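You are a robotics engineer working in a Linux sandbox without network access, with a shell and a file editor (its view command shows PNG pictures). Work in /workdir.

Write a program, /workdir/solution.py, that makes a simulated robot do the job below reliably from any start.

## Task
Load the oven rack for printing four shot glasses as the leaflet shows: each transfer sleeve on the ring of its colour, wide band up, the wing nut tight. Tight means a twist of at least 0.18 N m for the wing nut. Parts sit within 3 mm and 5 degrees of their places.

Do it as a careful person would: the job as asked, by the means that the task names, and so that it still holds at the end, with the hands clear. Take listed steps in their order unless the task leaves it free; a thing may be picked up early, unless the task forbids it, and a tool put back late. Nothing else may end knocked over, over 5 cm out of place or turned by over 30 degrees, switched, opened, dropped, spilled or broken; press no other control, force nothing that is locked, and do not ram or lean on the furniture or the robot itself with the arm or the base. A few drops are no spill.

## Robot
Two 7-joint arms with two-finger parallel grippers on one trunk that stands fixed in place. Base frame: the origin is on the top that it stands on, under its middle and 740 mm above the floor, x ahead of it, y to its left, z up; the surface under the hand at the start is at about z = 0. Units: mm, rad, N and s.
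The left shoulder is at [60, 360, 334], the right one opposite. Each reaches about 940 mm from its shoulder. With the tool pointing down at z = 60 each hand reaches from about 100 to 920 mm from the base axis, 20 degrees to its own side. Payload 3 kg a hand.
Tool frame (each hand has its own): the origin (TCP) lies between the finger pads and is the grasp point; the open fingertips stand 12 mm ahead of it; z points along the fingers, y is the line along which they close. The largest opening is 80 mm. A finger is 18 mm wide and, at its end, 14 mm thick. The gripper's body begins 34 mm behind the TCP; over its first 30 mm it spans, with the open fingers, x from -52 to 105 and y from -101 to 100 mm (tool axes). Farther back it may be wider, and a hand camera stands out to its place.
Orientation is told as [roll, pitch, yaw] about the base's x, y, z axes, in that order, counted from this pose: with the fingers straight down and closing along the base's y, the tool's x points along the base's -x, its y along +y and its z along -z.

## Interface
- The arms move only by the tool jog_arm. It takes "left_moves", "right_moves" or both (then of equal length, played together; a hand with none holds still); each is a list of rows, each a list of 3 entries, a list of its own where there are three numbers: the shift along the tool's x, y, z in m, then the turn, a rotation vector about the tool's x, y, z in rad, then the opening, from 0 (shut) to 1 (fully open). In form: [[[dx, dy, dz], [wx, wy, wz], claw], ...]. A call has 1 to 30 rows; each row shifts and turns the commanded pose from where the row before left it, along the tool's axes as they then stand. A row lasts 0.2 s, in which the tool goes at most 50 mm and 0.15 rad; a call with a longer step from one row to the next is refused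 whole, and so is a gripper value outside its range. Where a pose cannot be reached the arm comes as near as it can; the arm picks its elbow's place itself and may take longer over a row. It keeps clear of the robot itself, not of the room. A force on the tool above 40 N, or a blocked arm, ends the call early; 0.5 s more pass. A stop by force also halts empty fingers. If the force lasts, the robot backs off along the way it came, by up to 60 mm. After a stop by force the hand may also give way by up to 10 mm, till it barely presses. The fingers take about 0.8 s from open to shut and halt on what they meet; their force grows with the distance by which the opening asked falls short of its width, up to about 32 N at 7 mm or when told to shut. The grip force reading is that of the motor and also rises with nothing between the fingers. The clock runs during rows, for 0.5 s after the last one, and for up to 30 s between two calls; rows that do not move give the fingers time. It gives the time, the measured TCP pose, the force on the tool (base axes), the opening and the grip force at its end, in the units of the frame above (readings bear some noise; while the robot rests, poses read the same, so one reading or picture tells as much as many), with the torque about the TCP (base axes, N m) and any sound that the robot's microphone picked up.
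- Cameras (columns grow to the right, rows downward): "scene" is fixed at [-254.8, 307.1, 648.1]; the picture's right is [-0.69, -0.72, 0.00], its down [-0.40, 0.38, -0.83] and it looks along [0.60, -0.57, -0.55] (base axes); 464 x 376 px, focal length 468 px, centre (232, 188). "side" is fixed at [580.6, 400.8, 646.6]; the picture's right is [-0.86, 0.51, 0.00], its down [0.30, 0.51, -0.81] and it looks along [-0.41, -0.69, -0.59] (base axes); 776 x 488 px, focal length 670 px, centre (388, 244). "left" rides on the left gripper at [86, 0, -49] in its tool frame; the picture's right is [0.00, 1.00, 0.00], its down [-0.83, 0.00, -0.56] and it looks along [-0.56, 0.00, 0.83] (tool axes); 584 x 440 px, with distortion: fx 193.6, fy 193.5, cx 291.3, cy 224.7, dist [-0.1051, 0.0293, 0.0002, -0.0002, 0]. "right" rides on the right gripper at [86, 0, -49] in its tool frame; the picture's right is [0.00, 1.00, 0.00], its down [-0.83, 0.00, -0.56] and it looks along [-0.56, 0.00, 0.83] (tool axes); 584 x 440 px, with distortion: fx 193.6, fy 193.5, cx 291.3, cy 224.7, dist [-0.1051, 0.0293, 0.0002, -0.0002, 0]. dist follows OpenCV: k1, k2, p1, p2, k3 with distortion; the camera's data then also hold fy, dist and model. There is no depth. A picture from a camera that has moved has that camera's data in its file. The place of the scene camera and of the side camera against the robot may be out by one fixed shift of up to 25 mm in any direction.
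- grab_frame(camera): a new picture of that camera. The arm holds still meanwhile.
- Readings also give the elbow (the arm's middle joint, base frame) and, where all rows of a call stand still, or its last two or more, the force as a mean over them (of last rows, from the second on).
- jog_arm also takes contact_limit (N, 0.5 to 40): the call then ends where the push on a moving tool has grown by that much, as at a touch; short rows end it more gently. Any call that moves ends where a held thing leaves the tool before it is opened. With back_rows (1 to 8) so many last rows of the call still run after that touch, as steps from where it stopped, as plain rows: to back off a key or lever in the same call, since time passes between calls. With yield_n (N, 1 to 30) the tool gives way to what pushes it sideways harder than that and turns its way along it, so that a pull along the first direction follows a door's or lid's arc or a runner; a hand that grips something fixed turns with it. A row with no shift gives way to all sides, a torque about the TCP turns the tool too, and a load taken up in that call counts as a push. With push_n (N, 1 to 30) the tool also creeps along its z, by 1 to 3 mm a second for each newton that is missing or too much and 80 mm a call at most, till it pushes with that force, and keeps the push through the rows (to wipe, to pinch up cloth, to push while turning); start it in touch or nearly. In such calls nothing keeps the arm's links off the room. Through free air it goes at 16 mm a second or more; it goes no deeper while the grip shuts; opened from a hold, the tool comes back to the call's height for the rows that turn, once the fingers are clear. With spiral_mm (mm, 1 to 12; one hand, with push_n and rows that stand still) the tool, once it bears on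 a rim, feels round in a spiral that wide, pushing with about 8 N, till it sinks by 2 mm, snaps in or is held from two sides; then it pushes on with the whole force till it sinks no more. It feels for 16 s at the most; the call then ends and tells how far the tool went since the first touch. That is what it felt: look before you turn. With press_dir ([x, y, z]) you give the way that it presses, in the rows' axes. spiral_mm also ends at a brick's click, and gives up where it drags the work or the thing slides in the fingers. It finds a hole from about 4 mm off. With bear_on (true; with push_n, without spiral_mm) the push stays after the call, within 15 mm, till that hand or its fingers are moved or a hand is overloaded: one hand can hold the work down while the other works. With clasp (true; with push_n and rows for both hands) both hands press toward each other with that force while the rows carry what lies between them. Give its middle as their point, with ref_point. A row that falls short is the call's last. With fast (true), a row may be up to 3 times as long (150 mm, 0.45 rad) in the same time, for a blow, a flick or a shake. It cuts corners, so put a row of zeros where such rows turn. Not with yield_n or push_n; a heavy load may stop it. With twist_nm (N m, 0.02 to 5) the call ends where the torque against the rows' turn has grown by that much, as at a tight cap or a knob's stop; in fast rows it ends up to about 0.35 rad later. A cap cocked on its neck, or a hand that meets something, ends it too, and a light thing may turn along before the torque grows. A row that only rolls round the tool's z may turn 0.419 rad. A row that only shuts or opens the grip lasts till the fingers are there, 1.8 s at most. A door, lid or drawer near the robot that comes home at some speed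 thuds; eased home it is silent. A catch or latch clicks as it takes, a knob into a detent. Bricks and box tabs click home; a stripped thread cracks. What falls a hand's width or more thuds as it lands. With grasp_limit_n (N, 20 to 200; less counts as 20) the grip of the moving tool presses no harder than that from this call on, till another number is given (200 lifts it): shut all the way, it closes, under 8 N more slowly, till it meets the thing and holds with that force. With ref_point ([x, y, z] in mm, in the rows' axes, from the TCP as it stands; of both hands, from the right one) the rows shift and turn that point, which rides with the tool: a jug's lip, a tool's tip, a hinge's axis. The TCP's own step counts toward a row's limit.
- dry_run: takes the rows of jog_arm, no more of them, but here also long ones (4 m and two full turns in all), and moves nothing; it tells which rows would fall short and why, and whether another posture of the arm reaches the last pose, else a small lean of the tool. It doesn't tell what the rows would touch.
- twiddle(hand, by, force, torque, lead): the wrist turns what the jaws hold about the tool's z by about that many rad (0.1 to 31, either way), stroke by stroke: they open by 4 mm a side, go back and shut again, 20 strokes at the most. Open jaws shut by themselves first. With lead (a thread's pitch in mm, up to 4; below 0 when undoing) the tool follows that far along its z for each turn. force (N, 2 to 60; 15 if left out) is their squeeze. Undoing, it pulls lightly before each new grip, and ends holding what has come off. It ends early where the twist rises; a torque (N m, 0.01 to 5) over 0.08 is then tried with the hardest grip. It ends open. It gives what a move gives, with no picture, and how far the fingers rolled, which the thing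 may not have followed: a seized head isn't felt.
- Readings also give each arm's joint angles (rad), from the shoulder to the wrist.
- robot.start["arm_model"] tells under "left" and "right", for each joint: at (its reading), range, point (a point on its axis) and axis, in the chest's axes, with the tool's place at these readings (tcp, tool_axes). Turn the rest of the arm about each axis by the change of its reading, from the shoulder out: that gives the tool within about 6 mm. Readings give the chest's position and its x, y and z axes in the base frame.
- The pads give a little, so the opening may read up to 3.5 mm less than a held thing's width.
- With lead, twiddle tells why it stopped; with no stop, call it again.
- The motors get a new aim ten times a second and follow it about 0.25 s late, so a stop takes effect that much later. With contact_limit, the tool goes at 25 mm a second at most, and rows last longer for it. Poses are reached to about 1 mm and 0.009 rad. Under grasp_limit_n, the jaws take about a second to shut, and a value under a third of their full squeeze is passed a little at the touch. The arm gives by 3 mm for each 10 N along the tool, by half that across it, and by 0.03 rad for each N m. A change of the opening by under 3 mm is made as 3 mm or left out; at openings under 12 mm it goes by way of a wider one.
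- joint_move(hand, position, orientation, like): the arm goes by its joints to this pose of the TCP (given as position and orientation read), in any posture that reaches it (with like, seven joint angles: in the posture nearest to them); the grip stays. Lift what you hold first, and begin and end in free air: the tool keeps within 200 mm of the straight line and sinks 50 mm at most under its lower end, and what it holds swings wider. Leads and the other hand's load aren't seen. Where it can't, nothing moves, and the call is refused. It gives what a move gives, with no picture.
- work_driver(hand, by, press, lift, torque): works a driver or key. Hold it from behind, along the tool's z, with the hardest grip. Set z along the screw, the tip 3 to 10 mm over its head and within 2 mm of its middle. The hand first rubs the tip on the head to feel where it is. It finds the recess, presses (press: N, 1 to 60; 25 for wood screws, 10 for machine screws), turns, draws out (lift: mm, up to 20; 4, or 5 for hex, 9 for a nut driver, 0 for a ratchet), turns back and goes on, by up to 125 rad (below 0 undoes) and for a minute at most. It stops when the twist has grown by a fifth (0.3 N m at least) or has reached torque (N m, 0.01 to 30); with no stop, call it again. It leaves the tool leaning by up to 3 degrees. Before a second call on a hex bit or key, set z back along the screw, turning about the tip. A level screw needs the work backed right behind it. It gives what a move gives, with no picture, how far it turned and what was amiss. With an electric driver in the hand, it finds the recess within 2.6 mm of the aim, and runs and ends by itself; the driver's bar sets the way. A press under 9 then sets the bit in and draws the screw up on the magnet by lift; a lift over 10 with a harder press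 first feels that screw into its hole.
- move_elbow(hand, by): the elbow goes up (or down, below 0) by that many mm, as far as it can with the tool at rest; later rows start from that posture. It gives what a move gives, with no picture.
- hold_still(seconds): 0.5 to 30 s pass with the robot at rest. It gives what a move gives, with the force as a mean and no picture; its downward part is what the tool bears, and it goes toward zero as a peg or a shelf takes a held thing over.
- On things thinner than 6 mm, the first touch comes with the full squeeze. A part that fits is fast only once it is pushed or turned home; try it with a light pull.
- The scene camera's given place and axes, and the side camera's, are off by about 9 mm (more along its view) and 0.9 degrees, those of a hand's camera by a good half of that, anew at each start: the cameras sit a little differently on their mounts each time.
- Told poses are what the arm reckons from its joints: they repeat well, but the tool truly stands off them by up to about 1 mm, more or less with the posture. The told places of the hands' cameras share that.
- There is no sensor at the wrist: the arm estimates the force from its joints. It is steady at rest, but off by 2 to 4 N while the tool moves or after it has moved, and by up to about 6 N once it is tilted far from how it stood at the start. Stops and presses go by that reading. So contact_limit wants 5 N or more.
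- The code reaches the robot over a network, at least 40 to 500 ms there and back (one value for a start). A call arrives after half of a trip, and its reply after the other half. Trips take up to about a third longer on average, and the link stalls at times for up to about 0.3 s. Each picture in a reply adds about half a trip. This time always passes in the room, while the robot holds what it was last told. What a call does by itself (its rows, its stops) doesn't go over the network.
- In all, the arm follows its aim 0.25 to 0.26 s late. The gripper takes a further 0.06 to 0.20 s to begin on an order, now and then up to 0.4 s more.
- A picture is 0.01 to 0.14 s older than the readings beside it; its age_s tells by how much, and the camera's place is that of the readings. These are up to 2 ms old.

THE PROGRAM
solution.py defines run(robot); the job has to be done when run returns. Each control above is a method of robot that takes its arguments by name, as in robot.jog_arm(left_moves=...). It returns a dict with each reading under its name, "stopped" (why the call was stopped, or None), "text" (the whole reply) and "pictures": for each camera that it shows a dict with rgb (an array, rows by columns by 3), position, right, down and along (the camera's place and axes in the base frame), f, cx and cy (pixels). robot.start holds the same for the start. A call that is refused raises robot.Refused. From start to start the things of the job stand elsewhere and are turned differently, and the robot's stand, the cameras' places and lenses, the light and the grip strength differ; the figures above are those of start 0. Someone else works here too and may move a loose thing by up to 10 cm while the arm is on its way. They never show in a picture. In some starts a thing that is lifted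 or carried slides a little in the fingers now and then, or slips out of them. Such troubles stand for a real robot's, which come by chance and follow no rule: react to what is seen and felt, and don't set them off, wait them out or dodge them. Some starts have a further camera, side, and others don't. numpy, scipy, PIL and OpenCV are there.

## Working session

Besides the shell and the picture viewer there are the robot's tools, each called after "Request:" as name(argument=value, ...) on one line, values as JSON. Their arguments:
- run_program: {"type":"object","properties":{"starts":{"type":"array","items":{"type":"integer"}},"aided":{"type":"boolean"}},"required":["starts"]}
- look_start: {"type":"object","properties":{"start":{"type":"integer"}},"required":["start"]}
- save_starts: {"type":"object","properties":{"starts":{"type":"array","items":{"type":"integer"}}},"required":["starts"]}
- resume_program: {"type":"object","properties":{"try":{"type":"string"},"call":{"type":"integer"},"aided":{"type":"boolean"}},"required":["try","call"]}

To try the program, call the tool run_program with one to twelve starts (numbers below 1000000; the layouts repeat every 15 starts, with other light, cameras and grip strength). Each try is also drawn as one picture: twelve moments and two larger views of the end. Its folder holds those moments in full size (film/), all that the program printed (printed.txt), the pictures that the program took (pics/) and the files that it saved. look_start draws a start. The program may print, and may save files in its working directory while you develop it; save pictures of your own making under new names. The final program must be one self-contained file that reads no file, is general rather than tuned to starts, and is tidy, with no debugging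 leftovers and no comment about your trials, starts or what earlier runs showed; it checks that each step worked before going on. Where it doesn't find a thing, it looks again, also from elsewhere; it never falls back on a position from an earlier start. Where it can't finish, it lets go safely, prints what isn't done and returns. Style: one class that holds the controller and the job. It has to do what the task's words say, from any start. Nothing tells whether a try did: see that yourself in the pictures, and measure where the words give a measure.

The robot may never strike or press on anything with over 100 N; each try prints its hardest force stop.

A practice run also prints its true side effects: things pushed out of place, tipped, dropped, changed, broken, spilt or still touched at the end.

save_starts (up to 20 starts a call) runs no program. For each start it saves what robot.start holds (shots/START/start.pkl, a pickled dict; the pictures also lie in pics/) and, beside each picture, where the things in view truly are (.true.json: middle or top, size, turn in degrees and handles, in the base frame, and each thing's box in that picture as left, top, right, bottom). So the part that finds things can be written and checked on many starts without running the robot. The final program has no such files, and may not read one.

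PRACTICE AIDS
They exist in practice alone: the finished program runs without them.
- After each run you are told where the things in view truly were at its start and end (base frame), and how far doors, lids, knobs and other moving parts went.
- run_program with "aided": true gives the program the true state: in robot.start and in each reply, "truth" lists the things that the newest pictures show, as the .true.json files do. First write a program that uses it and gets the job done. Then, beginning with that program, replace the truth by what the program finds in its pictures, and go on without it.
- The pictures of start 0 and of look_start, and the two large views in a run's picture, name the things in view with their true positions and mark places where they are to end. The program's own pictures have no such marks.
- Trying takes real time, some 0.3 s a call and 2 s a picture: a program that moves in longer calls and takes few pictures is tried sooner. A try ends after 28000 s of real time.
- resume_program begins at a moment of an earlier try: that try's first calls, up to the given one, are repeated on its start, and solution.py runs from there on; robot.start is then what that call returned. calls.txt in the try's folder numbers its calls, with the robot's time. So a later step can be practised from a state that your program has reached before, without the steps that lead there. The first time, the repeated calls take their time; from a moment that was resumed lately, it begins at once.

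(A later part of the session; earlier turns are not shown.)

```bash
cd /workdir; cat src/b_math.py; cat dev/st.py; cat dev/drops.txt; cat dev/again.py
```

```text
def turn(axis, angle):
    """Rotation matrices about the x (0), y (1) or z (2) axis."""
    angle = np.asarray(angle, float)
    i, j = (axis + 1) % 3, (axis + 2) % 3
    matrix = np.zeros(angle.shape + (3, 3))
    matrix[..., axis, axis] = 1
    matrix[..., i, i] = matrix[..., j, j] = np.cos(angle)
    matrix[..., j, i] = np.sin(angle)
    matrix[..., i, j] = -np.sin(angle)
    return matrix


def attitude(yaw, pitch):
    """Tool axes that close level; a positive pitch brings the hand camera over the TCP."""
    return turn(2, yaw) @ turn(1, pitch) @ DOWN


def apply(matrix, vector):
    return (matrix @ np.asarray(vector, float)[..., None])[..., 0]


def inverse(matrix):
    return np.swapaxes(matrix, -1, -2)


def fold(angle, period=2 * np.pi):
    return (angle + period / 2) % period - period / 2


def length(vector):
    return np.linalg.norm(vector, axis=-1)


def link_frames(q):
    """Axes and origin of the right arm's stand, six links and tool."""
    axes = [np.broadcast_to(np.eye(3), q.shape[:-1] + (3, 3))]
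    for joint in range(7):
        axes.append(axes[-1] @ turn(2 - joint % 2, q[..., joint]))
    shoulder = np.broadcast_to(SHOULDER, q.shape[:-1] + (3,))
    elbow = shoulder + apply(axes[3], UPPER_ARM)
    wrist = elbow + apply(axes[4], FOREARM)
    tcp = wrist + apply(axes[6], WRIST_TO_TCP)
    return list(zip(axes, [shoulder] * 4 + [elbow, wrist, wrist, tcp]))


def tool_pose(hand, q):
    mirror = np.diag([1, SIDE[hand], 1])
    axes, tcp = link_frames(q)[7]
    return tcp @ mirror, mirror @ axes @ mirror


def slack_of(q):
    return np.minimum(q - JOINT_LOW, JOINT_HIGH - q).min(-1)


def joint_angles(hand, tcp, axes, q7, wrist_branch, shoulder_branch):
    """Closed-form inverse kinematics; also the distance to the nearest joint limit (-1: no solution)."""
    mirror = np.diag([1, SIDE[hand], 1])
    axes6 = mirror @ axes @ mirror @ turn(2, -q7)
    span = tcp @ mirror - apply(axes6, WRIST_TO_TCP) - SHOULDER
    upper, fore = length(UPPER_ARM), length(FOREARM)
    bend = ((span ** 2).sum(-1) - upper ** 2 - fore ** 2) / (2 * upper * fore)
    q4 = np.arccos(np.clip(bend, -1, 1)) + np.arccos(UPPER_ARM[2] / upper) + np.arccos(FOREARM[2] / fore)
    span4, span6 = apply(turn(1, -q4), UPPER_ARM) + FOREARM, apply(inverse(axes6), span)
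    tip = span4[..., 2] / np.hypot(span6[..., 0], span6[..., 2])
    q6 = np.arctan2(-span6[..., 0], span6[..., 2]) + wrist_branch * np.arccos(np.clip(tip, -1, 1))
    q6 = fold(q6 - 1.3) + 1.3
    span5 = apply(turn(1, q6), span6)
    q5 = fold(np.arctan2(span4[..., 1], span4[..., 0]) - np.arctan2(span5[..., 1], span5[..., 0]))
    axes3 = axes6 @ turn(1, -q6) @ turn(2, -q5) @ turn(1, -q4)
    q1 = np.arctan2(shoulder_branch * axes3[..., 1, 2], shoulder_branch * axes3[..., 0, 2])
    q2 = shoulder_branch * np.arccos(np.clip(axes3[..., 2, 2], -1, 1))
    q3 = np.arctan2(shoulder_branch * axes3[..., 2, 1], -shoulder_branch * axes3[..., 2, 0])
    q = np.stack(np.broadcast_arrays(q1, q2, q3, q4, q5, q6, q7), -1)
    return q, np.where((abs(bend) < 1) & (abs(tip) < 1), slack_of(q), -1)


def glide(hand, q, shift):
    """The postures after a straight shift of the tool, which the robot makes with the least motion of its joints.

    Also their distance on the way to the nearest joint limit or singular posture, where the elbow may swing anywhere
    (-1: out of reach).
    """
    (axes, start), slack = link_frames(q)[7], np.inf
    for share in (.15, .35, .55, .75, .9, 1, 1):
        frames = link_frames(q)
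        spin, tcp = axes @ inverse(frames[7][0]), frames[7][1]
        pivots = np.stack([link[..., 2 - joint % 2] for joint, (link, _) in enumerate(frames[1:])], -2)
        rates = np.concatenate([np.cross(pivots, np.stack([tcp - origin for _, origin in frames[1:]], -2)) / 300, pivots], -1)
        miss = np.concatenate([(start + share * shift * (1, SIDE[hand], 1) - tcp) / 300,
                               (spin - inverse(spin))[..., [2, 0, 1], [1, 2, 0]] / 2], -1)
        square = inverse(rates) @ rates + 1e-3 * np.eye(6)
        q = q + (rates @ np.linalg.solve(square, miss[..., None]))[..., 0]
        firmness = 3 * np.sqrt(np.linalg.eigvalsh(square)[..., 0]) - .24
        slack = np.minimum(slack, np.minimum(slack_of(q), np.maximum(firmness, .03)))
    return q, np.where(length(miss) < .01, slack, -1)


def placed(balls, axes, origin):
    centres = balls[..., :3] @ inverse(axes) + origin[..., None, :]
    return np.concatenate([centres, np.broadcast_to(balls[..., 3:], centres.shape[:-1] + (1,))], -1)


def arm_balls(hand, q):
    return [placed(balls, *frame) * [1, SIDE[hand], 1, 1] for balls, frame in zip(LINKS, link_frames(q))]


def hand_balls(hand, opening):
    finger = FINGER + [0, opening / 2, 0, 0]
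    return np.vstack([LINKS[7] * [1, SIDE[hand], 1, 1], PALM, finger, finger * [1, -1, 1, 1]])


def ball_gap(first, second):
    """The least distance between two sets of balls."""
    a, b = first[..., :3], second[..., :3]
    square = (a * a).sum(-1)[..., :, None] + (b * b).sum(-1)[..., None, :] - 2 * a @ inverse(b)
    return (np.sqrt(np.maximum(square, 0)) - first[..., :, None, 3] - second[..., None, :, 3]).min((-1, -2))


def post_gap(balls, posts):
    """The least distance between balls and upright posts (x, y, radius, top)."""
    balls, posts = balls.astype(np.float32), posts.astype(np.float32)
    beside = np.hypot(balls[..., None, 0] - posts[:, 0], balls[..., None, 1] - posts[:, 1]) - posts[:, 2]
    above = balls[..., None, 2] - posts[:, 3]
    gap = np.hypot(np.maximum(beside, 0), np.maximum(above, 0)) + np.minimum(np.maximum(beside, above), 0)
    return (gap.min(-1, initial=1e3) - balls[..., 3]).min(-1)


def heading(yaw):
    return np.stack([np.cos(yaw), np.sin(yaw), np.zeros_like(yaw)], -1)


def part_balls(name):
    """A part as balls in its own frame, which has its origin at the foot."""
    if name == 'cross':
        return np.array([(0, 0, 6, 14)] + [(*heading(arm * np.pi / 2)[:2] * reach, 1, 9)
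                                           for arm in range(4) for reach in (22, 36, 50, 64)])
    if name == 'nut':
        return np.array([(-14, 0, 14, 8), (0, 0, 9, 10), (14, 0, 14, 8)], float)
    height, radius = SORTS[name].height, SORTS[name].radius
    return np.linspace((0, 0, .6 * radius, radius), (0, 0, height - radius, radius), 4)


def balls_of(part):
    return placed(part_balls(part.name), part.axes, part.foot)


def thing(name, foot, yaw=0., lean=0., colour=False, seat=None):
    """A part or the rack. lean: from upright toward its yaw; seat: the ring or rod that it sits on."""
    return SimpleNamespace(name=name, foot=np.array(foot, float), yaw=yaw, lean=lean, axes=turn(2, yaw) @ turn(1, lean),
                           colour=colour, seat=seat)


def lying(name, middle, yaw, colour=False, lean=np.pi / 2):
    """A round part on its side or on its rim on the table, with its top toward the yaw."""
    sort = SORTS[name]
    return thing(name, (*middle[:2], 0) + np.sin(lean) * (sort.radius * UP - sort.height / 2 * heading(yaw)), yaw, lean, colour)


def both_ways(part):
    """A fallen round part with either end as its top."""
    for axis in (part.axes[:, 2], -part.axes[:, 2]):
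        foot = middle_of(part) - axis * SORTS[part.name].height / 2
        yield thing(part.name, foot, np.arctan2(axis[1], axis[0]), np.arccos(axis[2]), part.colour)


def middle_of(part):
    return part.foot + part.axes[:, 2] * SORTS[part.name].height / 2


def clear_height(part):
    """The height of its foot at which a part has left its place, or its peg or rod."""
    return SORTS[part.name].entry + 8 if part.seat else part.foot[2] + 25


def holds(part):
    """The ways to hold a part, the best first: how it is gripped, at which pitch, and by which wall."""
    sort = SORTS[part.name]
    grips = [(sort, pitch) for pitch in PITCHES]
    if part.lean:
        grips = [(SimpleNamespace(**{**vars(sort), **(ACROSS if sort.aside else {}), 'hold': share * sort.height}), pitch)
                 for share, pitch in LYING_HOLDS]
    return [SimpleNamespace(sort=grip, pitch=np.radians(pitch), side=side, rank=rank)
            for rank, (grip, pitch) in enumerate(grips) for side in ((1, -1) if grip.aside else (0,))]


def swivels(part):
    """Turns of a fallen part by fingers that shut on it at a slant: where it lies meanwhile, and the tool's ways."""
    for skew, share in product(np.radians([22, -22, 38, -38]), (.5, .25, .75)):
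        pivot = part.foot + share * SORTS[part.name].height * part.axes[:, 2]
        beds = [lying(part.name, pivot + turn(2, spin) @ (middle_of(part) - pivot), part.yaw + spin) for spin in (skew / 2, skew)]
        yield beds, [SimpleNamespace(start=pivot + 4 * UP, end=pivot + 4 * UP, opening=79., margin=2,
                                     axes=attitude(part.yaw + skew + np.array([0, np.pi]), pitch))
                     for pitch in np.radians([0, 18, -18, 34, -34])]


def pushes(part):
    """Pushes of a fallen part with the shut fingers: where it lies meanwhile, and the tool's ways."""
    sort = SORTS[part.name]
    for distance, quarter in product((30, 55, 85), range(4)):
        push = heading(part.yaw + quarter * np.pi / 2)
        extent, corner = (sort.radius, 2) if quarter % 2 else (sort.height / 2, 9)
        edge = middle_of(part) * (1, 1, 0) - extent * push + 22 * UP
        beds = [lying(part.name, middle_of(part) + share * distance * push, part.yaw) for share in (.4, .7, 1)]
        yield beds, [SimpleNamespace(start=edge - (17 + corner + 14 * pitch) * push, end=edge + (distance - 12) * push,
                                     opening=0., margin=corner, axes=attitude(YAWS, pitch))
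                     for pitch in np.radians([0, 25, 42, 58])]


def put(item, foot, axes):
    item.foot, item.axes, item.yaw = foot, axes, np.arctan2(-axes[0, 1], axes[1, 1])
import sys,pickle,time; sys.path.insert(0,'/workdir/dev')
import build; exec(build.source())
np.set_printoptions(precision=2,suppress=True,linewidth=220)
def log(run): return pickle.load(open('/workdir/runs/%s/log.pkl'%run,'rb'))
def at(run,k=None,L=None):
    x=RackLoader.__new__(RackLoader); L=L or log(run)
    e=L[-1 if k is None else k]; vars(x).update(pickle.load(open('/workdir/runs/%s/state.pkl'%run,'rb')) if k is None else e['state']); x.now=e['now']
    return x
def view_of(x,e):
    x.now=e['now']; x.robot=SimpleNamespace(grab_frame=lambda camera:{'pictures':{camera:e['picture']}}); return x.look()
def drawmap(x,out,s=1.1):
    im=np.full((int(800*s),int(860*s),3),255,np.uint8); P=lambda p:(int((80-p[1])*s),int((760-p[0])*s))
    for p in sorted(x.posts(),key=lambda p:p[3]):
        c=cv2.applyColorMap(np.uint8([[min(p[3],255)]]),cv2.COLORMAP_JET)[0,0]; cv2.circle(im,P(p),int(p[2]*s),tuple(map(int,c)),-1)
    for v in range(0,800,100): cv2.putText(im,str(v),P((v,75)),0,.4,(0,0,0)); cv2.putText(im,str(-v),P((-20,-v)),0,.4,(0,0,0))
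    cv2.line(im,P((0,x.wall)),P((760,x.wall)),(0,0,0)); 
    for p in x.parts: cv2.putText(im,p.name,P(p.foot),0,.4,(0,0,0))
    cv2.imwrite(out,im)
_at=at
def at(run,k=None,L=None):
    x=_at(run,k,L)
    for p in x.parts+[x.rack]:
        if p is not None and not hasattr(p,'lean'): p.lean=0.
    return x
import os
rng = np.random.default_rng(int.from_bytes(os.urandom(4), 'little'))
todo = {name: rng.integers(4) for name in ROUND}; todo['cross'] = 0
plain = x.travel
def travel(goal):
    if x.held and x.held.name in todo and not x.held.lean:
        name = x.held.name; todo[name] -= 1
        if todo[name] < 0:
            del todo[name]
            way = x.route(goal, x.posts(), False); q = x.reading('joint angles')
            if way:
                d = way[0] - q; x.swing(q + d * min(1, rng.uniform(0, 1.) / length(d)) * rng.uniform(.2, .8))
            say('STEP drop', name, x.held_pose()[0], 'tilt %.0f' % np.degrees(np.arccos(x.held_pose()[1][2, 2])))
            x.grip(x.held.sort.opening)
            return False
    return plain(goal)
x.travel = travel
def stop(): raise Unfinished('practice ends')
load = x.load_all
def load_all(name):
    if name == 'nut': stop()
    load(name); say('STEP loaded', name)
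x.load_all = load_all
x.run()
# builds a solution.py that takes up several tries after a drop; usage: again.py [survey]
import sys,pickle,subprocess,numpy as np
CASES={'059_start84':(356,'057_start204','sleeve','glass:orange,pink,blue,green sleeve:pink,green'),
       '059_start86':(37,'055_start191','glass',''),
       '059_start90':(370,'057_start195','sleeve','glass:orange,pink,blue,green sleeve:orange,green'),
       '059_start82':(77,'057_start202','glass','glass:pink')}
exec(open('/workdir/dev/cases.txt').read())
table={}
for run,(call,sib,name,seated) in CASES.items():
    t=float(open('/workdir/runs/%s/calls.txt'%run).read().split('\n')[call-1].split()[1])
    g=pickle.load(open('/workdir/runs/%s/state.pkl'%sib,'rb'))['ground'][:14].round().tolist()
    table[t]=(call,g,name,seated); print(run,call,t)
code='''table=%r
call,g,name,seated=table[min(table,key=lambda t:abs(t-x.now['t']))]
rec.n=call; x.ground=np.array(g); x.opening['right']=x.reading('width')
x.line(np.array([*x.pose()[0][:2],260]))
x.find_rack(x.views_from(HIGH_STATIONS))
for item in seated.split():
    for seat in item.split(':')[1].split(','):
        p=x.goal(item.split(':')[0],seat); p.colour=seat if p.name=='sleeve' else False; x.parts.append(p)
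x.shifted=np.zeros(2); x.make_room=lambda:None
x.survey(name)
%s
'''%(table,'x.look()' if 'survey' in sys.argv else 'x.load_all(name); say("STEP loaded"); x.withdraw()')
open('/tmp/again.txt','w').write(code); subprocess.run(['python','/workdir/dev/build.py','exp','/tmp/again.txt'])
```

```bash
cd /workdir; cat src/b_see.py; cat /tmp/d.py; ls runs | tail -30
```

```text
def project(view, points):
    """The pixels of points; those behind the camera land far outside the picture."""
    local = (points - view.eye) @ view.axes
    depth = np.maximum(local[..., 2], .01)
    x, y = local[..., 0] / depth, local[..., 1] / depth
    k1, k2, p1, p2, k3 = view.dist
    square = np.minimum(x * x + y * y, 4.5)
    gain = 1 + square * (k1 + square * (k2 + square * k3)) + 2 * (p1 * y.clip(-3, 3) + p2 * x.clip(-3, 3))
    flat = np.stack([x * gain + p2 * square, y * gain + p1 * square], -1)
    return (flat * view.focal + view.centre).clip(-9e3, 9e3)


def sample(image, pixels):
    """The image's values at pixels; zero outside it."""
    grid = pixels.reshape(-1, pixels.shape[-2], 2).astype(np.float32)
    return cv2.remap(image, grid, None, cv2.INTER_LINEAR).reshape(pixels.shape[:-1] + image.shape[2:])


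def shadowed(eye, points, balls):
    """Which points lie behind one of the balls."""
    rays, centres = points - eye, balls[:, :3] - eye
    far = length(rays)[..., None]
    along = np.minimum(rays / far @ centres.T, far)
    return (((centres ** 2).sum(1) - along * (2 * rays / far @ centres.T - along) < balls[:, 3] ** 2) & (along > 0)).any(-1)


def chroma(rgb):
    shade = np.log(rgb + 8)
    return shade[..., [0, 2]] - shade[..., 1:2]


def likeness(tint, name):
    """How near chroma values come to a named colour: 0 to 1."""
    own = np.array(TINTS[name], np.float32)
    along = tint @ own / length(own)
    aside = tint[..., 0] * own[1] / length(own) - tint[..., 1] * own[0] / length(own)
    return np.clip(along / length(own) / .4 - .5, 0, 1) * np.exp(-(aside / (.28 * np.maximum(along, .05))) ** 2 / 2)


def edge_field(rgb, floor):
    """Edge strength (0 to 1) with the doubled angle of its normal, as two channels."""
    shade = np.log(rgb + 20)
    dx, dy = (cv2.Sobel(shade, cv2.CV_32F, axis, 1 - axis, scale=1 / 8) for axis in (0, 1))
    tensor = cv2.GaussianBlur(np.dstack([(dx * dx - dy * dy).sum(2), 2 * (dx * dy).sum(2), (dx * dx + dy * dy).sum(2)]),
                              (0, 0), .8)
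    return tensor[..., :2] / (tensor[..., 2:] + floor ** 2)


def circle(radius, z, centre=(0, 0), count=48):
    return heading(np.arange(count) * 2 * np.pi / count) * radius + (*centre, z)


def slab(corners, normal):
    return np.vstack([np.add(corners, normal), np.subtract(corners, normal)]).astype(float)


def shape(solids, rims=(), bore=None):
    """solids: convex point sets; rims: closed lines on top; bore: the upper and lower rim of a tube."""
    return SimpleNamespace(solids=solids, rims=list(rims), bore=bore)


def tube(inner, outer, height):
    return shape([np.vstack([circle(outer, 0), circle(outer, height)])], [circle(outer, height)],
                 (circle(inner, height), circle(inner, 0)))


BAR = [(x * reach, y * half, 1.5) for reach, half in ((66, 9), (69.5, 7.5), (71, 4)) for x in (-1, 1) for y in (-1, 1)]
WING = [(x, 0, z) for x, z in ((8, 1), (14.8, 5.9), (17.6, 8.7), (19.7, 12.4), (20.7, 16.2), (20.2, 19.5), (18.5, 21.6),
                              (15.9, 22), (12.9, 20.7), (10, 17.9), (7.9, 14.3), (6.9, 10.4))]
BRASS = np.vstack([circle(6.6, 12, count=12), [(side * x, 0, z) for side in (-1, 1) for x, z in
                                               ((11, 8), (11, 15), (14, 10), (14, 18), (17, 12), (17, 19), (18.5, 16))]])
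ROUND = ('glass', 'sleeve', 'wrap')
SHAPES = {
    'glass': shape([np.vstack([circle(19, 0), circle(19, 78), circle(17.5, 80)])], [circle(18.5, 79.4)]),
    'sleeve': tube(19.9, 20.4, 74),
    'wrap': tube(22, 26, 64),
    'cross': shape([slab(BAR, (0, 0, 1.5)), slab(BAR, (0, 0, 1.5))[:, [1, 0, 2]], np.vstack([circle(13, 0), circle(13, 16)])],
                   [circle(13, 16), circle(5, 16)]),
    'nut': shape([np.vstack([circle(9, 0), circle(9, 12.2)]), slab(WING, (0, 1.8, 0)), slab(WING, (0, 1.8, 0)) * (-1, 1, 1)],
                 [circle(9, 12.2), circle(4.3, 12.2)]),
    'rack': shape([], [circle(RING_RADIUS, PLATE, peg) for peg in PEGS.values()])}


def outline(name, eye, spacing):
    """Points along the edges of a shape that show from an eye, and their tangents, in the shape's frame."""
    form = SHAPES[name]
    if name in ROUND and eye[2] < 0:
        mirror, top = np.array([1, 1, -1]), SORTS[name].height * UP
        points, tangents = outline(name, top + eye * mirror, spacing)
        return top + points * mirror, tangents * mirror
    gaze = np.linalg.svd([eye - (0, 0, 20)])[2]

    def flat(points):
        local = (points - eye) @ gaze.T
        return local[:, 1:] / abs(local[:, :1])

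    def along(corners):
        closed = np.vstack([corners, corners[:1]])
        run = np.r_[0, np.cumsum(length(np.diff(flat(closed), axis=0)))]
        at = np.linspace(0, run[-1], max(int(run[-1] / spacing), 8), endpoint=False)
        before, after = (np.stack([np.interp((at + step) % run[-1], run, line) for line in closed.T], 1)
                         for step in (-spacing / 3, spacing / 3))
        return np.hstack([(before + after) / 2, after - before])

    def depth(points, corners):
        """How far inside the corners' outline the points appear."""
        hull = cv2.convexHull(flat(corners).astype(np.float32))[:, 0].astype(float)
        sides = np.roll(hull, -1, 0) - hull
        inward = sides[:, ::-1] * (-1, 1) / (length(sides)[:, None] + 1e-12)
        return (flat(points[:, :3]) @ inward.T - (hull * inward).sum(1)).min(1)

    edges = []
    for solid in form.solids:
        edge = along(solid[cv2.convexHull(flat(solid).astype(np.float32), returnPoints=False)[:, 0]])
        for other in form.solids:
            edge = edge[(depth(edge, other) < -spacing / 4) | (other is solid)]
        edges.append(edge)
    for rim in form.rims if eye[2] > form.rims[0][0, 2] else ():
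        edge = along(rim)
        edges.append(edge[depth(edge, form.solids[0]) > spacing] if len(form.solids) == 1 else edge)
    if form.bore and eye[2] > form.bore[0][0, 2]:
        top, foot = map(along, form.bore)
        edges += [top[depth(top, form.solids[0]) > spacing], foot[depth(foot, form.bore[0]) > spacing]]
    edges = np.vstack(edges)
    return edges[:, :3], edges[:, 3:] / length(edges[:, 3:])[:, None]


def edge_offsets(view, points, tangents, reach):
    """Searches across an outline for edges: their pixels, the normals and the edges' strengths (0 to 1)."""
    pixels = project(view, points)
    ahead = project(view, points + .1 * tangents) - pixels
    ahead /= length(ahead)[:, None] + 1e-9
    normals = ahead[:, ::-1] * (1, -1)
    steps = np.arange(-reach - 1.5, reach + 1.6, .5)
    across = pixels[:, None] + steps[:, None] * normals[:, None]
    profile = np.mean([sample(view.rgb, across + side * ahead[:, None]) for side in (-1.2, 0, 1.2)], 0)
    slope = length((profile[:, 3:] - profile[:, :-3]) / (profile.mean(1, keepdims=True) + 20)) / 1.5
    steps = (steps[3:] + steps[:-3])[1:-1] / 2
    left, middle, right = slope[:, :-2], slope[:, 1:-1], slope[:, 2:]
    merit = np.sqrt(middle) * np.exp(-(steps / reach) ** 2) * (middle >= np.maximum(left, right))
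    best = np.arange(len(points)), merit.argmax(1)
    left, middle, right = left[best], middle[best], right[best]
    offset = steps[best[1]] + np.clip((left - right) / (left - 2 * middle + right - 1e-9) / 4, -.25, .25)
    strength = (merit[best] > 0) * middle ** 4 / (middle ** 4 + (1.3 * view.floor) ** 4)
    return pixels + offset[:, None] * normals, normals, strength


def in_sight(view, points, blockers=NO_BALLS):
    inside = (abs(project(view, points) - FRAME / 2) < FRAME / 2 - 4).all(-1)
    return inside & ~shadowed(view.eye, points, np.vstack([view.robot, view.load, blockers]))


def remount(view, mount):
    """The view from where the camera truly sits: shifted (mm) and turned (0.01 rad) off its told place."""
    eye, axes = view.told
    return SimpleNamespace(**{**vars(view), 'eye': eye + axes @ mount[:3],
                              'axes': axes @ Rotation.from_rotvec(mount[3:] / 100).as_matrix()})


def match(sights, spread, reaches):
    """Fits outlines to the edges in pictures; gives the parameters and the share of the outlines that is borne out.

    sights: (shape, blockers, stage), where stage(parameters) gives a view and the shape's foot and axes.
    spread: how far from zero each parameter is expected. reaches: the search width of each round, in pixels.
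    """
    params, steps = np.zeros(len(spread)), np.eye(len(spread)) * .01

    def misses(at, stage, points, pixels, normals):
        view, foot, axes = stage(at)
        return ((project(view, foot + points @ axes.T) - pixels) * normals).sum(1)

    for reach in reaches:
        miss, slope, strength = [np.zeros(0)], [np.zeros((0, len(spread)))], [np.zeros(0)]
        for name, blockers, stage in sights:
            view, foot, axes = stage(params)
            points, tangents = outline(name, (view.eye - foot) @ axes, .01)
            seen = in_sight(view, foot + points @ axes.T, blockers)
            if seen.sum() > 5:
                *edges, weight = edge_offsets(view, foot + points[seen] @ axes.T, tangents[seen] @ axes.T, reach)
                miss.append(misses(params, stage, points[seen], *edges))
                slope.append(np.stack([misses(params + step, stage, points[seen], *edges) - miss[-1]
                                       for step in steps], 1) / .01)
                strength.append(weight)
        miss, slope, strength = map(np.concatenate, (miss, slope, strength))
        prior, change = .5 / np.square(spread), np.zeros(len(spread))
        for scale in np.geomspace(reach, reach / 4, 6):
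            weighted = slope.T * strength / (1 + ((miss + slope @ change) / scale) ** 2) ** 2
            change = -np.linalg.solve(weighted @ slope + np.diag(prior), weighted @ miss + prior * params)
        params = params + change
    return params, (strength * np.exp(-(miss + slope @ change) ** 2 / .8)).sum() / (len(miss) + 15)


def table_points(z, step=1):
    grid = np.mgrid[AREA[0]:AREA[1]:CELL * step, AREA[2]:AREA[3]:CELL * step]
    return np.stack([*grid, np.full(grid.shape[1:], z)], -1)


def from_above(view, z):
    """The picture laid on the level plane at a height, and how much it counts at each cell."""
    rgb = sample(view.rgb, project(view, table_points(z)))
    coarse = table_points(z, 4) + (1.5 * CELL, 1.5 * CELL, 0)
    weight = in_sight(view, coarse) * (300 / length(coarse - view.eye)).clip(0, 1.4) ** 2
    return rgb, cv2.resize(cv2.erode(weight.astype(np.float32), None), rgb.shape[1::-1])


def blend(layers):
    """The weighted mean of (layer, weight) pairs."""
    return sum(layer * weight[..., None] for layer, weight in layers) / (sum(weight for _, weight in layers) + .05)[..., None]


def edges_from_above(views, z):
    return blend([(edge_field(rgb, .6 * view.floor), weight) for view in views for rgb, weight in [from_above(view, z)]])


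def outline_score(field, item):
    """How well the edges seen from above bear out a thing, when that is shifted from the origin to each cell."""
    points, tangents = (at @ item.axes.T for at in outline(item.name, (UP * 1e3 + 1e-3 - item.foot) @ item.axes, 5e-4))
    kernel, angle = np.zeros((101, 101, 2), np.float32), 2 * np.arctan2(tangents[:, 1], tangents[:, 0])
    cells = np.rint((points + item.foot)[:, :2] / CELL + 50).astype(int)
    np.add.at(kernel, tuple(cells.T), -heading(angle)[:, :2] / len(angle))
    return sum(cv2.filter2D(field[..., k], -1, kernel[..., k]) for k in (0, 1))


def disc(inner, outer):
    reach = int(outer / CELL) + 1
    away = np.hypot(*np.mgrid[-reach:reach + 1, -reach:reach + 1]) * CELL
    kernel = ((away >= inner) & (away < outer)).astype(np.float32)
    return kernel / kernel.sum()


def peaks(score, count, apart):
    """The places (x, y, 0) and cells of the highest scores that lie apart."""
    score, places = score.copy(), table_points(0)
    for _ in range(count):
        cell = np.unravel_index(score.argmax(), score.shape)
        yield places[cell], cell
        score[length(places - places[cell]) < apart] = -9


def stereo(view, others):
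    """The points of one picture whose depth the other pictures agree on."""
    across, down = np.mgrid[-1.6:1.6:.0065, -1.1:1.1:.0065]
    rays = np.stack([across, down, np.ones_like(down)], -1)
    lens = np.linalg.inv([[0, .0065, -1.6], [.0065, 0, -1.1], [0, 0, 1]])

    def detail(source):
        points = source.eye + 150 * rays @ source.axes.T
        shade = sample(np.log(source.rgb.mean(2) + 20), project(source, points))
        seen = cv2.resize(in_sight(source, points[::4, ::4]).astype(np.float32), shade.shape[::-1])
        shade -= cv2.GaussianBlur(shade, (0, 0), 2)
        power = cv2.blur(shade * shade, (7, 7)) + (.25 * source.floor) ** 2
        return np.dstack([shade / np.sqrt(power), cv2.erode(seen, np.ones((7, 7)))]).astype(np.float32)

    own, layers = detail(view), [detail(other) for other in others]
    depths, scores = 1 / np.arange(1 / 800, 1 / 130, 3.5e-5), []
    for depth in depths:
        total = 0
        for other, layer in zip(others, layers):
            onto = other.axes.T @ (view.axes + np.outer(view.eye - other.eye, UP) / depth)
            layer = cv2.warpPerspective(layer, lens @ onto @ np.linalg.inv(lens), own.shape[1::-1],
                                        flags=cv2.INTER_LINEAR | cv2.WARP_INVERSE_MAP)
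            total = total + np.dstack([layer[..., 0] * own[..., 0] * layer[..., 1], layer[..., 1]])
        scores.append(cv2.blur(total[..., 0] / np.maximum(total[..., 1], 2), (7, 7))[::2, ::2])
    scores = np.array(scores)
    best = scores.argmax(0)
    rival = np.where(abs(np.arange(len(depths))[:, None, None] - best) > 3, scores, 0).max(0)
    sure = (scores.max(0) > np.maximum(.5, rival + .18)) & (own[::2, ::2, 1] > .99)
    return view.eye + (rays[::2, ::2][sure] * depths[best[sure], None]) @ view.axes.T
exec(open('/workdir/dev/st.py').read())
import re
for run,name in [('040_start114','glass'),('040_start120','glass'),('045_start142','glass'),('046_start152','wrap'),('054_start177','glass'),('055_start182','glass')]:
    L=log(run)
    ks=[k for k,e in enumerate(L) if 'spot_fallen' in e['stack']]
    if not ks: print(run,'no end views'); continue
    k0=ks[0]; k1=k0
    while k1+1 in ks: k1+=1
    a=k0
    while 'survey' in L[a-1]['stack']: a-=1
    x=at(run,k0,L); x.leeway=0.
    views=[view_of(x,e) for e in L[a:k0]]; ends=[view_of(x,e) for e in L[k0:k1+1]]
    x.views_from=lambda *a:ends
    t=time.time()
    print(run,len(views),len(ends),[(p.foot,np.degrees([p.yaw,p.lean])) for p in x.spot_fallen(views,name)],time.time()-t,flush=True)
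    del L
055_start192
055_start193
056_start182
057_start194
057_start195
057_start196
057_start197
057_start198
057_start199
057_start200
057_start201
057_start202
057_start203
057_start204
057_start205
058_start197
059_start81
059_start82
059_start83
059_start84
059_start85
059_start86
059_start87
059_start88
059_start89
059_start90
060_start84
061_start86
062_start90
063_start82
```

```bash
cd /workdir; cat src/d_move.py; cat /tmp/i.py; cat dev/cases.txt
```

```text
    # ---- readings and plain moves ----

    def reading(self, name):
        return np.array(self.now[f'{self.hand}_{name}'])

    def pose(self):
        return self.reading('position'), Rotation.from_euler('xyz', self.reading('orientation')).as_matrix() @ DOWN

    def other_arm(self):
        """The resting arm and the camera mast as balls."""
        hand = OTHER[self.hand]
        return np.vstack(arm_balls(hand, np.array(self.now[hand + '_joint angles'])) + [MAST])

    def load(self):
        """The held part as balls in the tool's frame."""
        return balls_of(self.held) if self.held else NO_BALLS

    def jog(self, rows, **options):
        """Plays rows of (shift in mm, turn); False if the call was stopped."""
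        claw = min(self.opening[self.hand] / 80, 1.)
        rows = [[(np.asarray(shift) / 1000).tolist(), np.asarray(spin, float).tolist(), claw] for shift, spin in rows]
        self.now = self.robot.jog_arm(**{self.hand + '_moves': rows}, **options)
        return not self.now['stopped']

    def line(self, tcp, axes=None, step=20., **options):
        """Moves the TCP straight to a pose; False if the move was stopped."""
        start, start_axes = self.pose()
        spin = np.zeros(3) if axes is None else Rotation.from_matrix(start_axes.T @ axes).as_rotvec()
        count = int(np.clip(np.ceil(max(length(tcp - start) / step, length(spin) / .12)), 1, 30))
        steps = [start_axes @ Rotation.from_rotvec(spin * row / count).as_matrix() for row in range(count)]
        return self.jog([((tcp - start) @ at / count, spin / count) for at in steps], **options)

    def roll(self, angle, speed=.39, **options):
        """Rolls the tool about its own axis; gives the angle that it made."""
        before, count = self.reading('joint angles')[6], int(abs(angle) / speed) + 1
        self.jog([(np.zeros(3), UP * angle / count)] * count, **options)
        return SIDE[self.hand] * (self.reading('joint angles')[6] - before)

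    def grip(self, opening, **options):
        """Drives the fingers to an opening and returns the width that they reach."""
        self.opening[self.hand] = opening
        self.jog([(np.zeros(3), np.zeros(3))], **options)
        return self.reading('width')

    # ---- planning ----

    def on_rack(self, x, y, z):
        return self.rack.foot + turn(2, self.rack.yaw) @ (x, y, z)

    def posts(self, *left_out):
        """All that stands on the table, as upright posts."""
        if self.rack is None:
            return self.clutter
        posts = [(*self.on_rack(0, 0, 0)[:2], 6, ROD_TOP)]
        posts += [(*self.on_rack(*peg, 0)[:2], 15.5, PEG_TOP) for peg in PEGS.values()]
        posts += [(*self.on_rack(x, y, 0)[:2], 20, PLATE) for x in np.linspace(-68, 68, 7) for y in (-68, 68)]
        posts += [(*self.on_rack(x, y, 0)[:2], 20, PLATE) for y in np.linspace(-45, 45, 5) for x in (-68, 68)]
        for part in self.parts:
            if not any(part is other for other in left_out):
                balls = balls_of(part)
                posts += [(x, y, radius, z + (radius if z > 2 else 4)) for x, y, z, radius in balls]
        return np.vstack([posts, self.clutter, BEYOND])

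    def room_gap(self, balls, posts):
        near = posts[posts[:, 3] > (balls[..., 2] - balls[..., 3]).min() - 40]
        bounds = np.minimum.reduce([AREA[1] + 25 - balls[..., 0], balls[..., 1] - self.wall, balls[..., 2] + 8])
        return np.minimum((bounds - balls[..., 3]).min(-1), post_gap(balls, near)) + self.leeway

    def arm_ease(self, q, posts):
        """How well the links keep off the robot and the room: 1 is ample, 0 touches."""
        links = arm_balls(self.hand, q)
        robot = np.minimum(ball_gap(np.concatenate(links[:3], -2), np.concatenate(links[5:], -2)),
                           ball_gap(np.concatenate(links[3:], -2), self.other_arm()))
        elbow = self.room_gap(np.concatenate(links[2:5], -2), posts)
        forearm = self.room_gap(links[5], posts)
        wrist = np.minimum(self.room_gap(links[6], posts), links[6][..., 0].min(-1) - BEHIND)
        return np.minimum.reduce([(robot - 12) / 20, (elbow - 25) / 35, (forearm - 14) / 25, (wrist - 6) / 25])

    def postures(self, points, axes, opening, posts, sweep=0.):
        """For each tool attitude, the ease of a stroke through its points, and the posture at the first.

        sweep: a roll about the tool's z that has to be possible at the last point.
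        """
        points = points.transpose(1, 0, 2)
        reach = length(posts[:, :2] - points[0, :, :2].mean(0)) - posts[:, 2]
        fine = np.concatenate([points[:1]] + [np.linspace(a, b, 4)[1:] for a, b in zip(points, points[1:])])
        hand_ease = self.room_gap(placed(hand_balls(self.hand, opening), axes, fine), posts[reach < 260]).min(0) / 8
        hand_ease = np.minimum(hand_ease, ball_gap(placed(HAND_ZONE, axes, fine), STAND_ZONE).min(0) / 12 - .2)
        rolls = np.arange(JOINT_LOW[6] + .05, JOINT_HIGH[6], .12)
        branches = [grid.ravel() for grid in np.meshgrid(rolls, [1, -1], [1, -1])]
        q, slack = joint_angles(self.hand, points[0, :, None], axes[:, None], *branches)
        valid = (slack > .02) & (abs(q[..., 0]) < 2.2) & (hand_ease > 0)[:, None]
        which, q, slack = np.nonzero(valid)[0], [q[valid]], slack[valid]
        for shift in np.diff(points, axis=0):
            after, left = glide(self.hand, q[-1], shift[which])
            q, slack = q + [after], np.where(abs(after - q[-1]).max(-1) < .9, np.minimum(slack, left), -1)
        if sweep:
            q += [q[-1] + SIDE[self.hand] * roll * np.eye(7)[6] for roll in np.linspace(0, sweep, 9)[1:]]
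        q, slack = np.array(q), np.minimum(slack, slack_of(q[-1]))
        ease, best = np.full(len(axes), -1.), np.zeros((len(axes), 7))
        for index in np.unique(which[slack > .02]):
            rows = (which == index) & (slack > .02)
            starts, each = q[0, rows], np.minimum(slack[rows] / .15, self.arm_ease(q[:, rows], posts[reach < 400]).min(0))
            each = np.minimum(each, min(hand_ease[index], 1.4)) - .04 * length(starts - self.reading('joint angles'))
            each = np.minimum(each, each * .4 ** sum(length(starts - mishap) < .4 for mishap in self.mishaps))
            ease[index], best[index] = each.max(), starts[each.argmax()]
        return ease, best

    def strokes(self, part, hold, posts):
        """The best way in to a part's place for each tool yaw: its ease, and the posture and the part's foot at the hover."""
        sort, yaws, pitch = hold.sort, part.yaw + YAWS, hold.pitch
        if part.lean:
            yaws, pitch = np.array([part.yaw + np.pi * (pitch > 0)]), pitch - np.sign(pitch) * part.lean
        top = sort.entry + 30 if part.seat else 165 - sort.hold * np.cos(part.lean)
        heights = (max(105, top), clear_height(part), sort.release if part.seat else part.foot[2])
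        axes = attitude(yaws, pitch)
        to_tcp = sort.hold * part.axes[:, 2] + hold.side * sort.aside * axes[..., 1] - apply(axes, PADS)
        around = posts[length(posts[:, :2] - part.foot[:2]) > 8]
        load = placed(part_balls(part.name), part.axes, np.zeros(3))
        ways = [SimpleNamespace(yaw=yaw, pitch=pitch, ease=-9.) for yaw in yaws]
        for out in (40, 0, 80):
            feet = np.tile([[*part.foot[:2], z] for z in heights], (len(yaws), 1, 1))
            feet[:, 0] += out * heading(yaws)
            eases, postures = self.postures(feet + to_tcp[:, None], axes, sort.opening, around)
            gaps = post_gap(placed(load, np.eye(3), np.linspace(feet[:, 1], feet[:, 0], 6)), around)
            eases[gaps.min(0) < np.minimum(gaps[0] - 1, 8)] = -1
            for way, ease, q, hover in zip(ways, eases, postures, feet[:, 0]):
                if ease > way.ease + .1:
                    way.ease, way.q, way.hover = ease, q, hover
            if sum(way.ease > .8 for way in ways) > len(ways) / 7:
                break
        return ways

    def plan_transfer(self, part, goal, *left_out):
        """One hold that suits both the part's place and the goal, with the ways in to both; or None."""
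        posts, best, fits = self.posts(part, *left_out), None, True
        if part.name not in ROUND:
            fits = abs(fold(YAWS[:, None] - YAWS, 2 * np.pi / SORTS[part.name].fold)) < .01
        if part.name == 'nut':
            fits = (abs(fold(YAWS[:, None], np.pi)) < .53) & (fits | bool(goal.seat))
        for hold in holds(part):
            if best and best.worth > .58 - .03 * hold.rank and hold.rank > best.rank:
                break
            picks = self.strokes(part, hold, posts)
            if max(way.ease for way in picks) <= 0:
                continue
            places = self.strokes(goal, hold, posts)
            pick, place = np.meshgrid(*([way.ease for way in ways] for ways in (picks, places)), indexing='ij')
            both = np.where(fits, np.minimum(pick, place) + .05 * (pick + place), -9)
            i, j = np.unravel_index(both.argmax(), both.shape)
            hold.pick, hold.place, hold.ease = picks[i], places[j], min(pick[i, j], place[i, j])
            hold.worth = hold.ease - .03 * hold.rank
            if hold.ease > 0 and (best is None or hold.worth > best.worth):
                best = hold
        return best

    def plan_rack_shift(self):
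        """A nearby free place for the rack at which the arms reach all of it well."""
        loose = [balls_of(part) for part in self.parts if not part.seat]
        discs = np.vstack([balls[:, [0, 1, 3]] for balls in loose] + [self.clutter[:, :3]])
        pegs = np.array([self.on_rack(*peg, 0)[:2] for peg in PEGS.values()]) - self.rack.foot[:2]

        def gaps(xy):
            beyond = abs((discs[:, :2] - xy) @ turn(2, self.rack.yaw)[:2, :2]) - PLATE_HALF
            return length(np.maximum(beyond, 0)) - discs[:, 2]

        def worth(xy):
            left_arm = np.linspace(SHOULDER[:2] * (1, -1), xy, 80)
            return (min(length(xy + pegs - SHOULDER[:2]).min(), 175) + min(length(left_arm - SHOULDER[:2]).min(), 205)
                    - 2 * max(length(xy - left_arm[0]) - 790, 0) - .2 * length(xy - self.rack.foot[:2]))

        here, least = self.rack.foot[:2], np.minimum(gaps(self.rack.foot[:2]) - .5, 6)
        grid = np.mgrid[-RACK_PLAY:RACK_PLAY + 1:4, -RACK_PLAY:RACK_PLAY + 1:4].reshape(2, -1).T
        places = [xy for xy in here - self.shifted + grid[length(grid) <= RACK_PLAY]
                  if all((gaps(at) > least).all() for at in np.linspace(here, xy, 4))]
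        best = max(places + [here], key=worth)
        return best if worth(best) > worth(here) + 6 else None

    def travel_ease(self, q, posts):
        """The ease of the arm, of the hand with its load, of their height and place, and of the hand's tilt."""
        balls = np.vstack([hand_balls(self.hand, self.opening[self.hand]), self.load()])
        tcp, axes = tool_pose(self.hand, q)
        balls = placed(balls, axes, tcp)
        height = (balls[..., 2] - balls[..., 3]).min(-1)
        return np.stack([self.arm_ease(q, posts), self.room_gap(balls, posts) / 25,
                         (height - 70) / 50, (tcp[..., 0] - AREA[0]) / 50, (-axes[..., 2, 2] - .2) * 4], -1)

    def route(self, goal, posts, detour):
        """A few joint-space corners that lead to the goal posture, or None. detour: not the straight way."""
        start = self.reading('joint angles')
        floors = self.travel_ease(np.array([start, goal]), posts) - .15

        def free(a, b):
            q = np.linspace(a, b, int(length(b - a) / .04) + 2)
            least = np.minimum(*(np.minimum(floor + length(q - end)[:, None], .8) for floor, end in zip(floors, (start, goal))))
            return all((self.travel_ease(q[::step], posts) >= least[::step]).all() for step in (-5, 1))

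        if not detour and free(start, goal):
            return [goal]
        trees = [[[start]], [[goal]]]
        for attempt in range(1500):
            grown, met = trees[attempt % 2], trees[1 - attempt % 2]
            aim = start + (goal - start) * self.random.random() + self.random.normal(0, .3 + attempt / 600, 7)
            aim = np.clip(aim, JOINT_LOW + .1, JOINT_HIGH - .1)
            branch = min(grown, key=lambda way: length(way[-1] - aim))
            aim = branch[-1] + (aim - branch[-1]) * min(1, .7 / length(aim - branch[-1]))
            if not free(branch[-1], aim):
                continue
            grown.append(branch + [aim])
            facing = min(met, key=lambda way: length(way[-1] - aim))
            if free(aim, facing[-1]):
                way = (grown[-1] + facing[::-1])[::1 - 2 * (attempt % 2)]
                corners, at = [], 0
                while at < len(way) - 1:
                    last = len(way) - 1 - (at == 0)
                    at = next(to for to in range(last, at, -1) if to == at + 1 or free(way[at], way[to]))
                    corners.append(way[at])
                return corners
        return None

    def leg(self, goal, depth=0):
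        """One short move by the joints, in halves if the robot will not make it whole."""
        tcp, axes = tool_pose(self.hand, goal)
        try:
            self.now = self.robot.joint_move(hand=self.hand, position=tcp.tolist(), like=goal.tolist(),
                                             orientation=Rotation.from_matrix(axes @ DOWN).as_euler('xyz').tolist())
        except self.robot.Refused:
            middle = (self.reading('joint angles') + goal) / 2
            return depth < 2 and self.leg(middle, depth + 1) and self.leg(goal, depth + 1)
        return not self.now['stopped']

    def swing(self, goal):
        """A straight move in joint space, in legs so short that the robot takes no way of its own."""
        start = self.reading('joint angles')
        return all(map(self.leg, np.linspace(start, goal, int(length(goal - start) / 1.2) + 2)[1:]))

    def travel(self, goal):
        """Takes the arm, with what it holds, to a posture around all that is known; backs off where it is stopped."""
        for attempt in range(4):
            for corner in self.route(goal, self.posts(), detour=attempt > 0) or ():
                before, last_corner = self.now, self.reading('joint angles')
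                if self.swing(corner):
                    if (corner == goal).all():
                        return True
                elif self.now is before or not self.now['stopped']:
                    break
                else:
                    self.swing(last_corner)
                    return False
        return False
exec(open('/workdir/dev/st.py').read())
for run in ('061_start86','062_start90'):
    x=at(run); part=[p for p in x.parts if p.lean][0]; posts=x.posts(part); sort=SORTS[part.name]; x.leeway=4.
    print(run, 'gap', x.room_gap(balls_of(part),posts))
    m=middle_of(part)*(1,1,0); A=heading(part.yaw); B=heading(part.yaw+np.pi/2); H=sort.height/2; R=sort.radius
    cands=[('side%+d at %+d'%(s,a),m+a*A+s*R*B,-s*B) for s in (1,-1) for a in (-H+6,0,H-6)]+[('end%+d at %+d'%(s,b),m+s*H*A+b*B,-s*A) for s in (1,-1) for b in (-14,0,14)]
    for label,edge,push in cands:
        res=[]
        for z in (22,32,40):
          for pitch in (-40,-25,0,25,42,58,68):
            axes=attitude(YAWS,np.radians(pitch))
            outs=np.arange(0,50,2.)
            tips=edge+z*UP-outs[:,None,None]*push
            balls=placed(hand_balls('right',0),axes,tips)
            gap=ball_gap(balls,balls_of(part))
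            ok=gap>(2 if label[0]=='s' else 7)
            first=len(outs)-1-np.argmin(ok[::-1],0)+1; good=first<len(outs); first=first.clip(0,len(outs)-1)
            start=edge+z*UP-outs[first][:,None]*push
            low=(placed(FINGER,axes,start)[...,2]-FINGER[:,3]).min(-1)
            pts=np.stack([start+140*UP,start,start+50*push,start+50*push+110*UP],1)
            ease,q=x.postures(pts,axes,0,posts); ease=ease*good*(low<1.6*R)
            if ease.max()>0: res.append((round(ease.max(),2),z,pitch,round(np.degrees(YAWS[ease.argmax()])),int(outs[first[ease.argmax()]])))
        print('  ',label,sorted(res)[::-1][:3])
```

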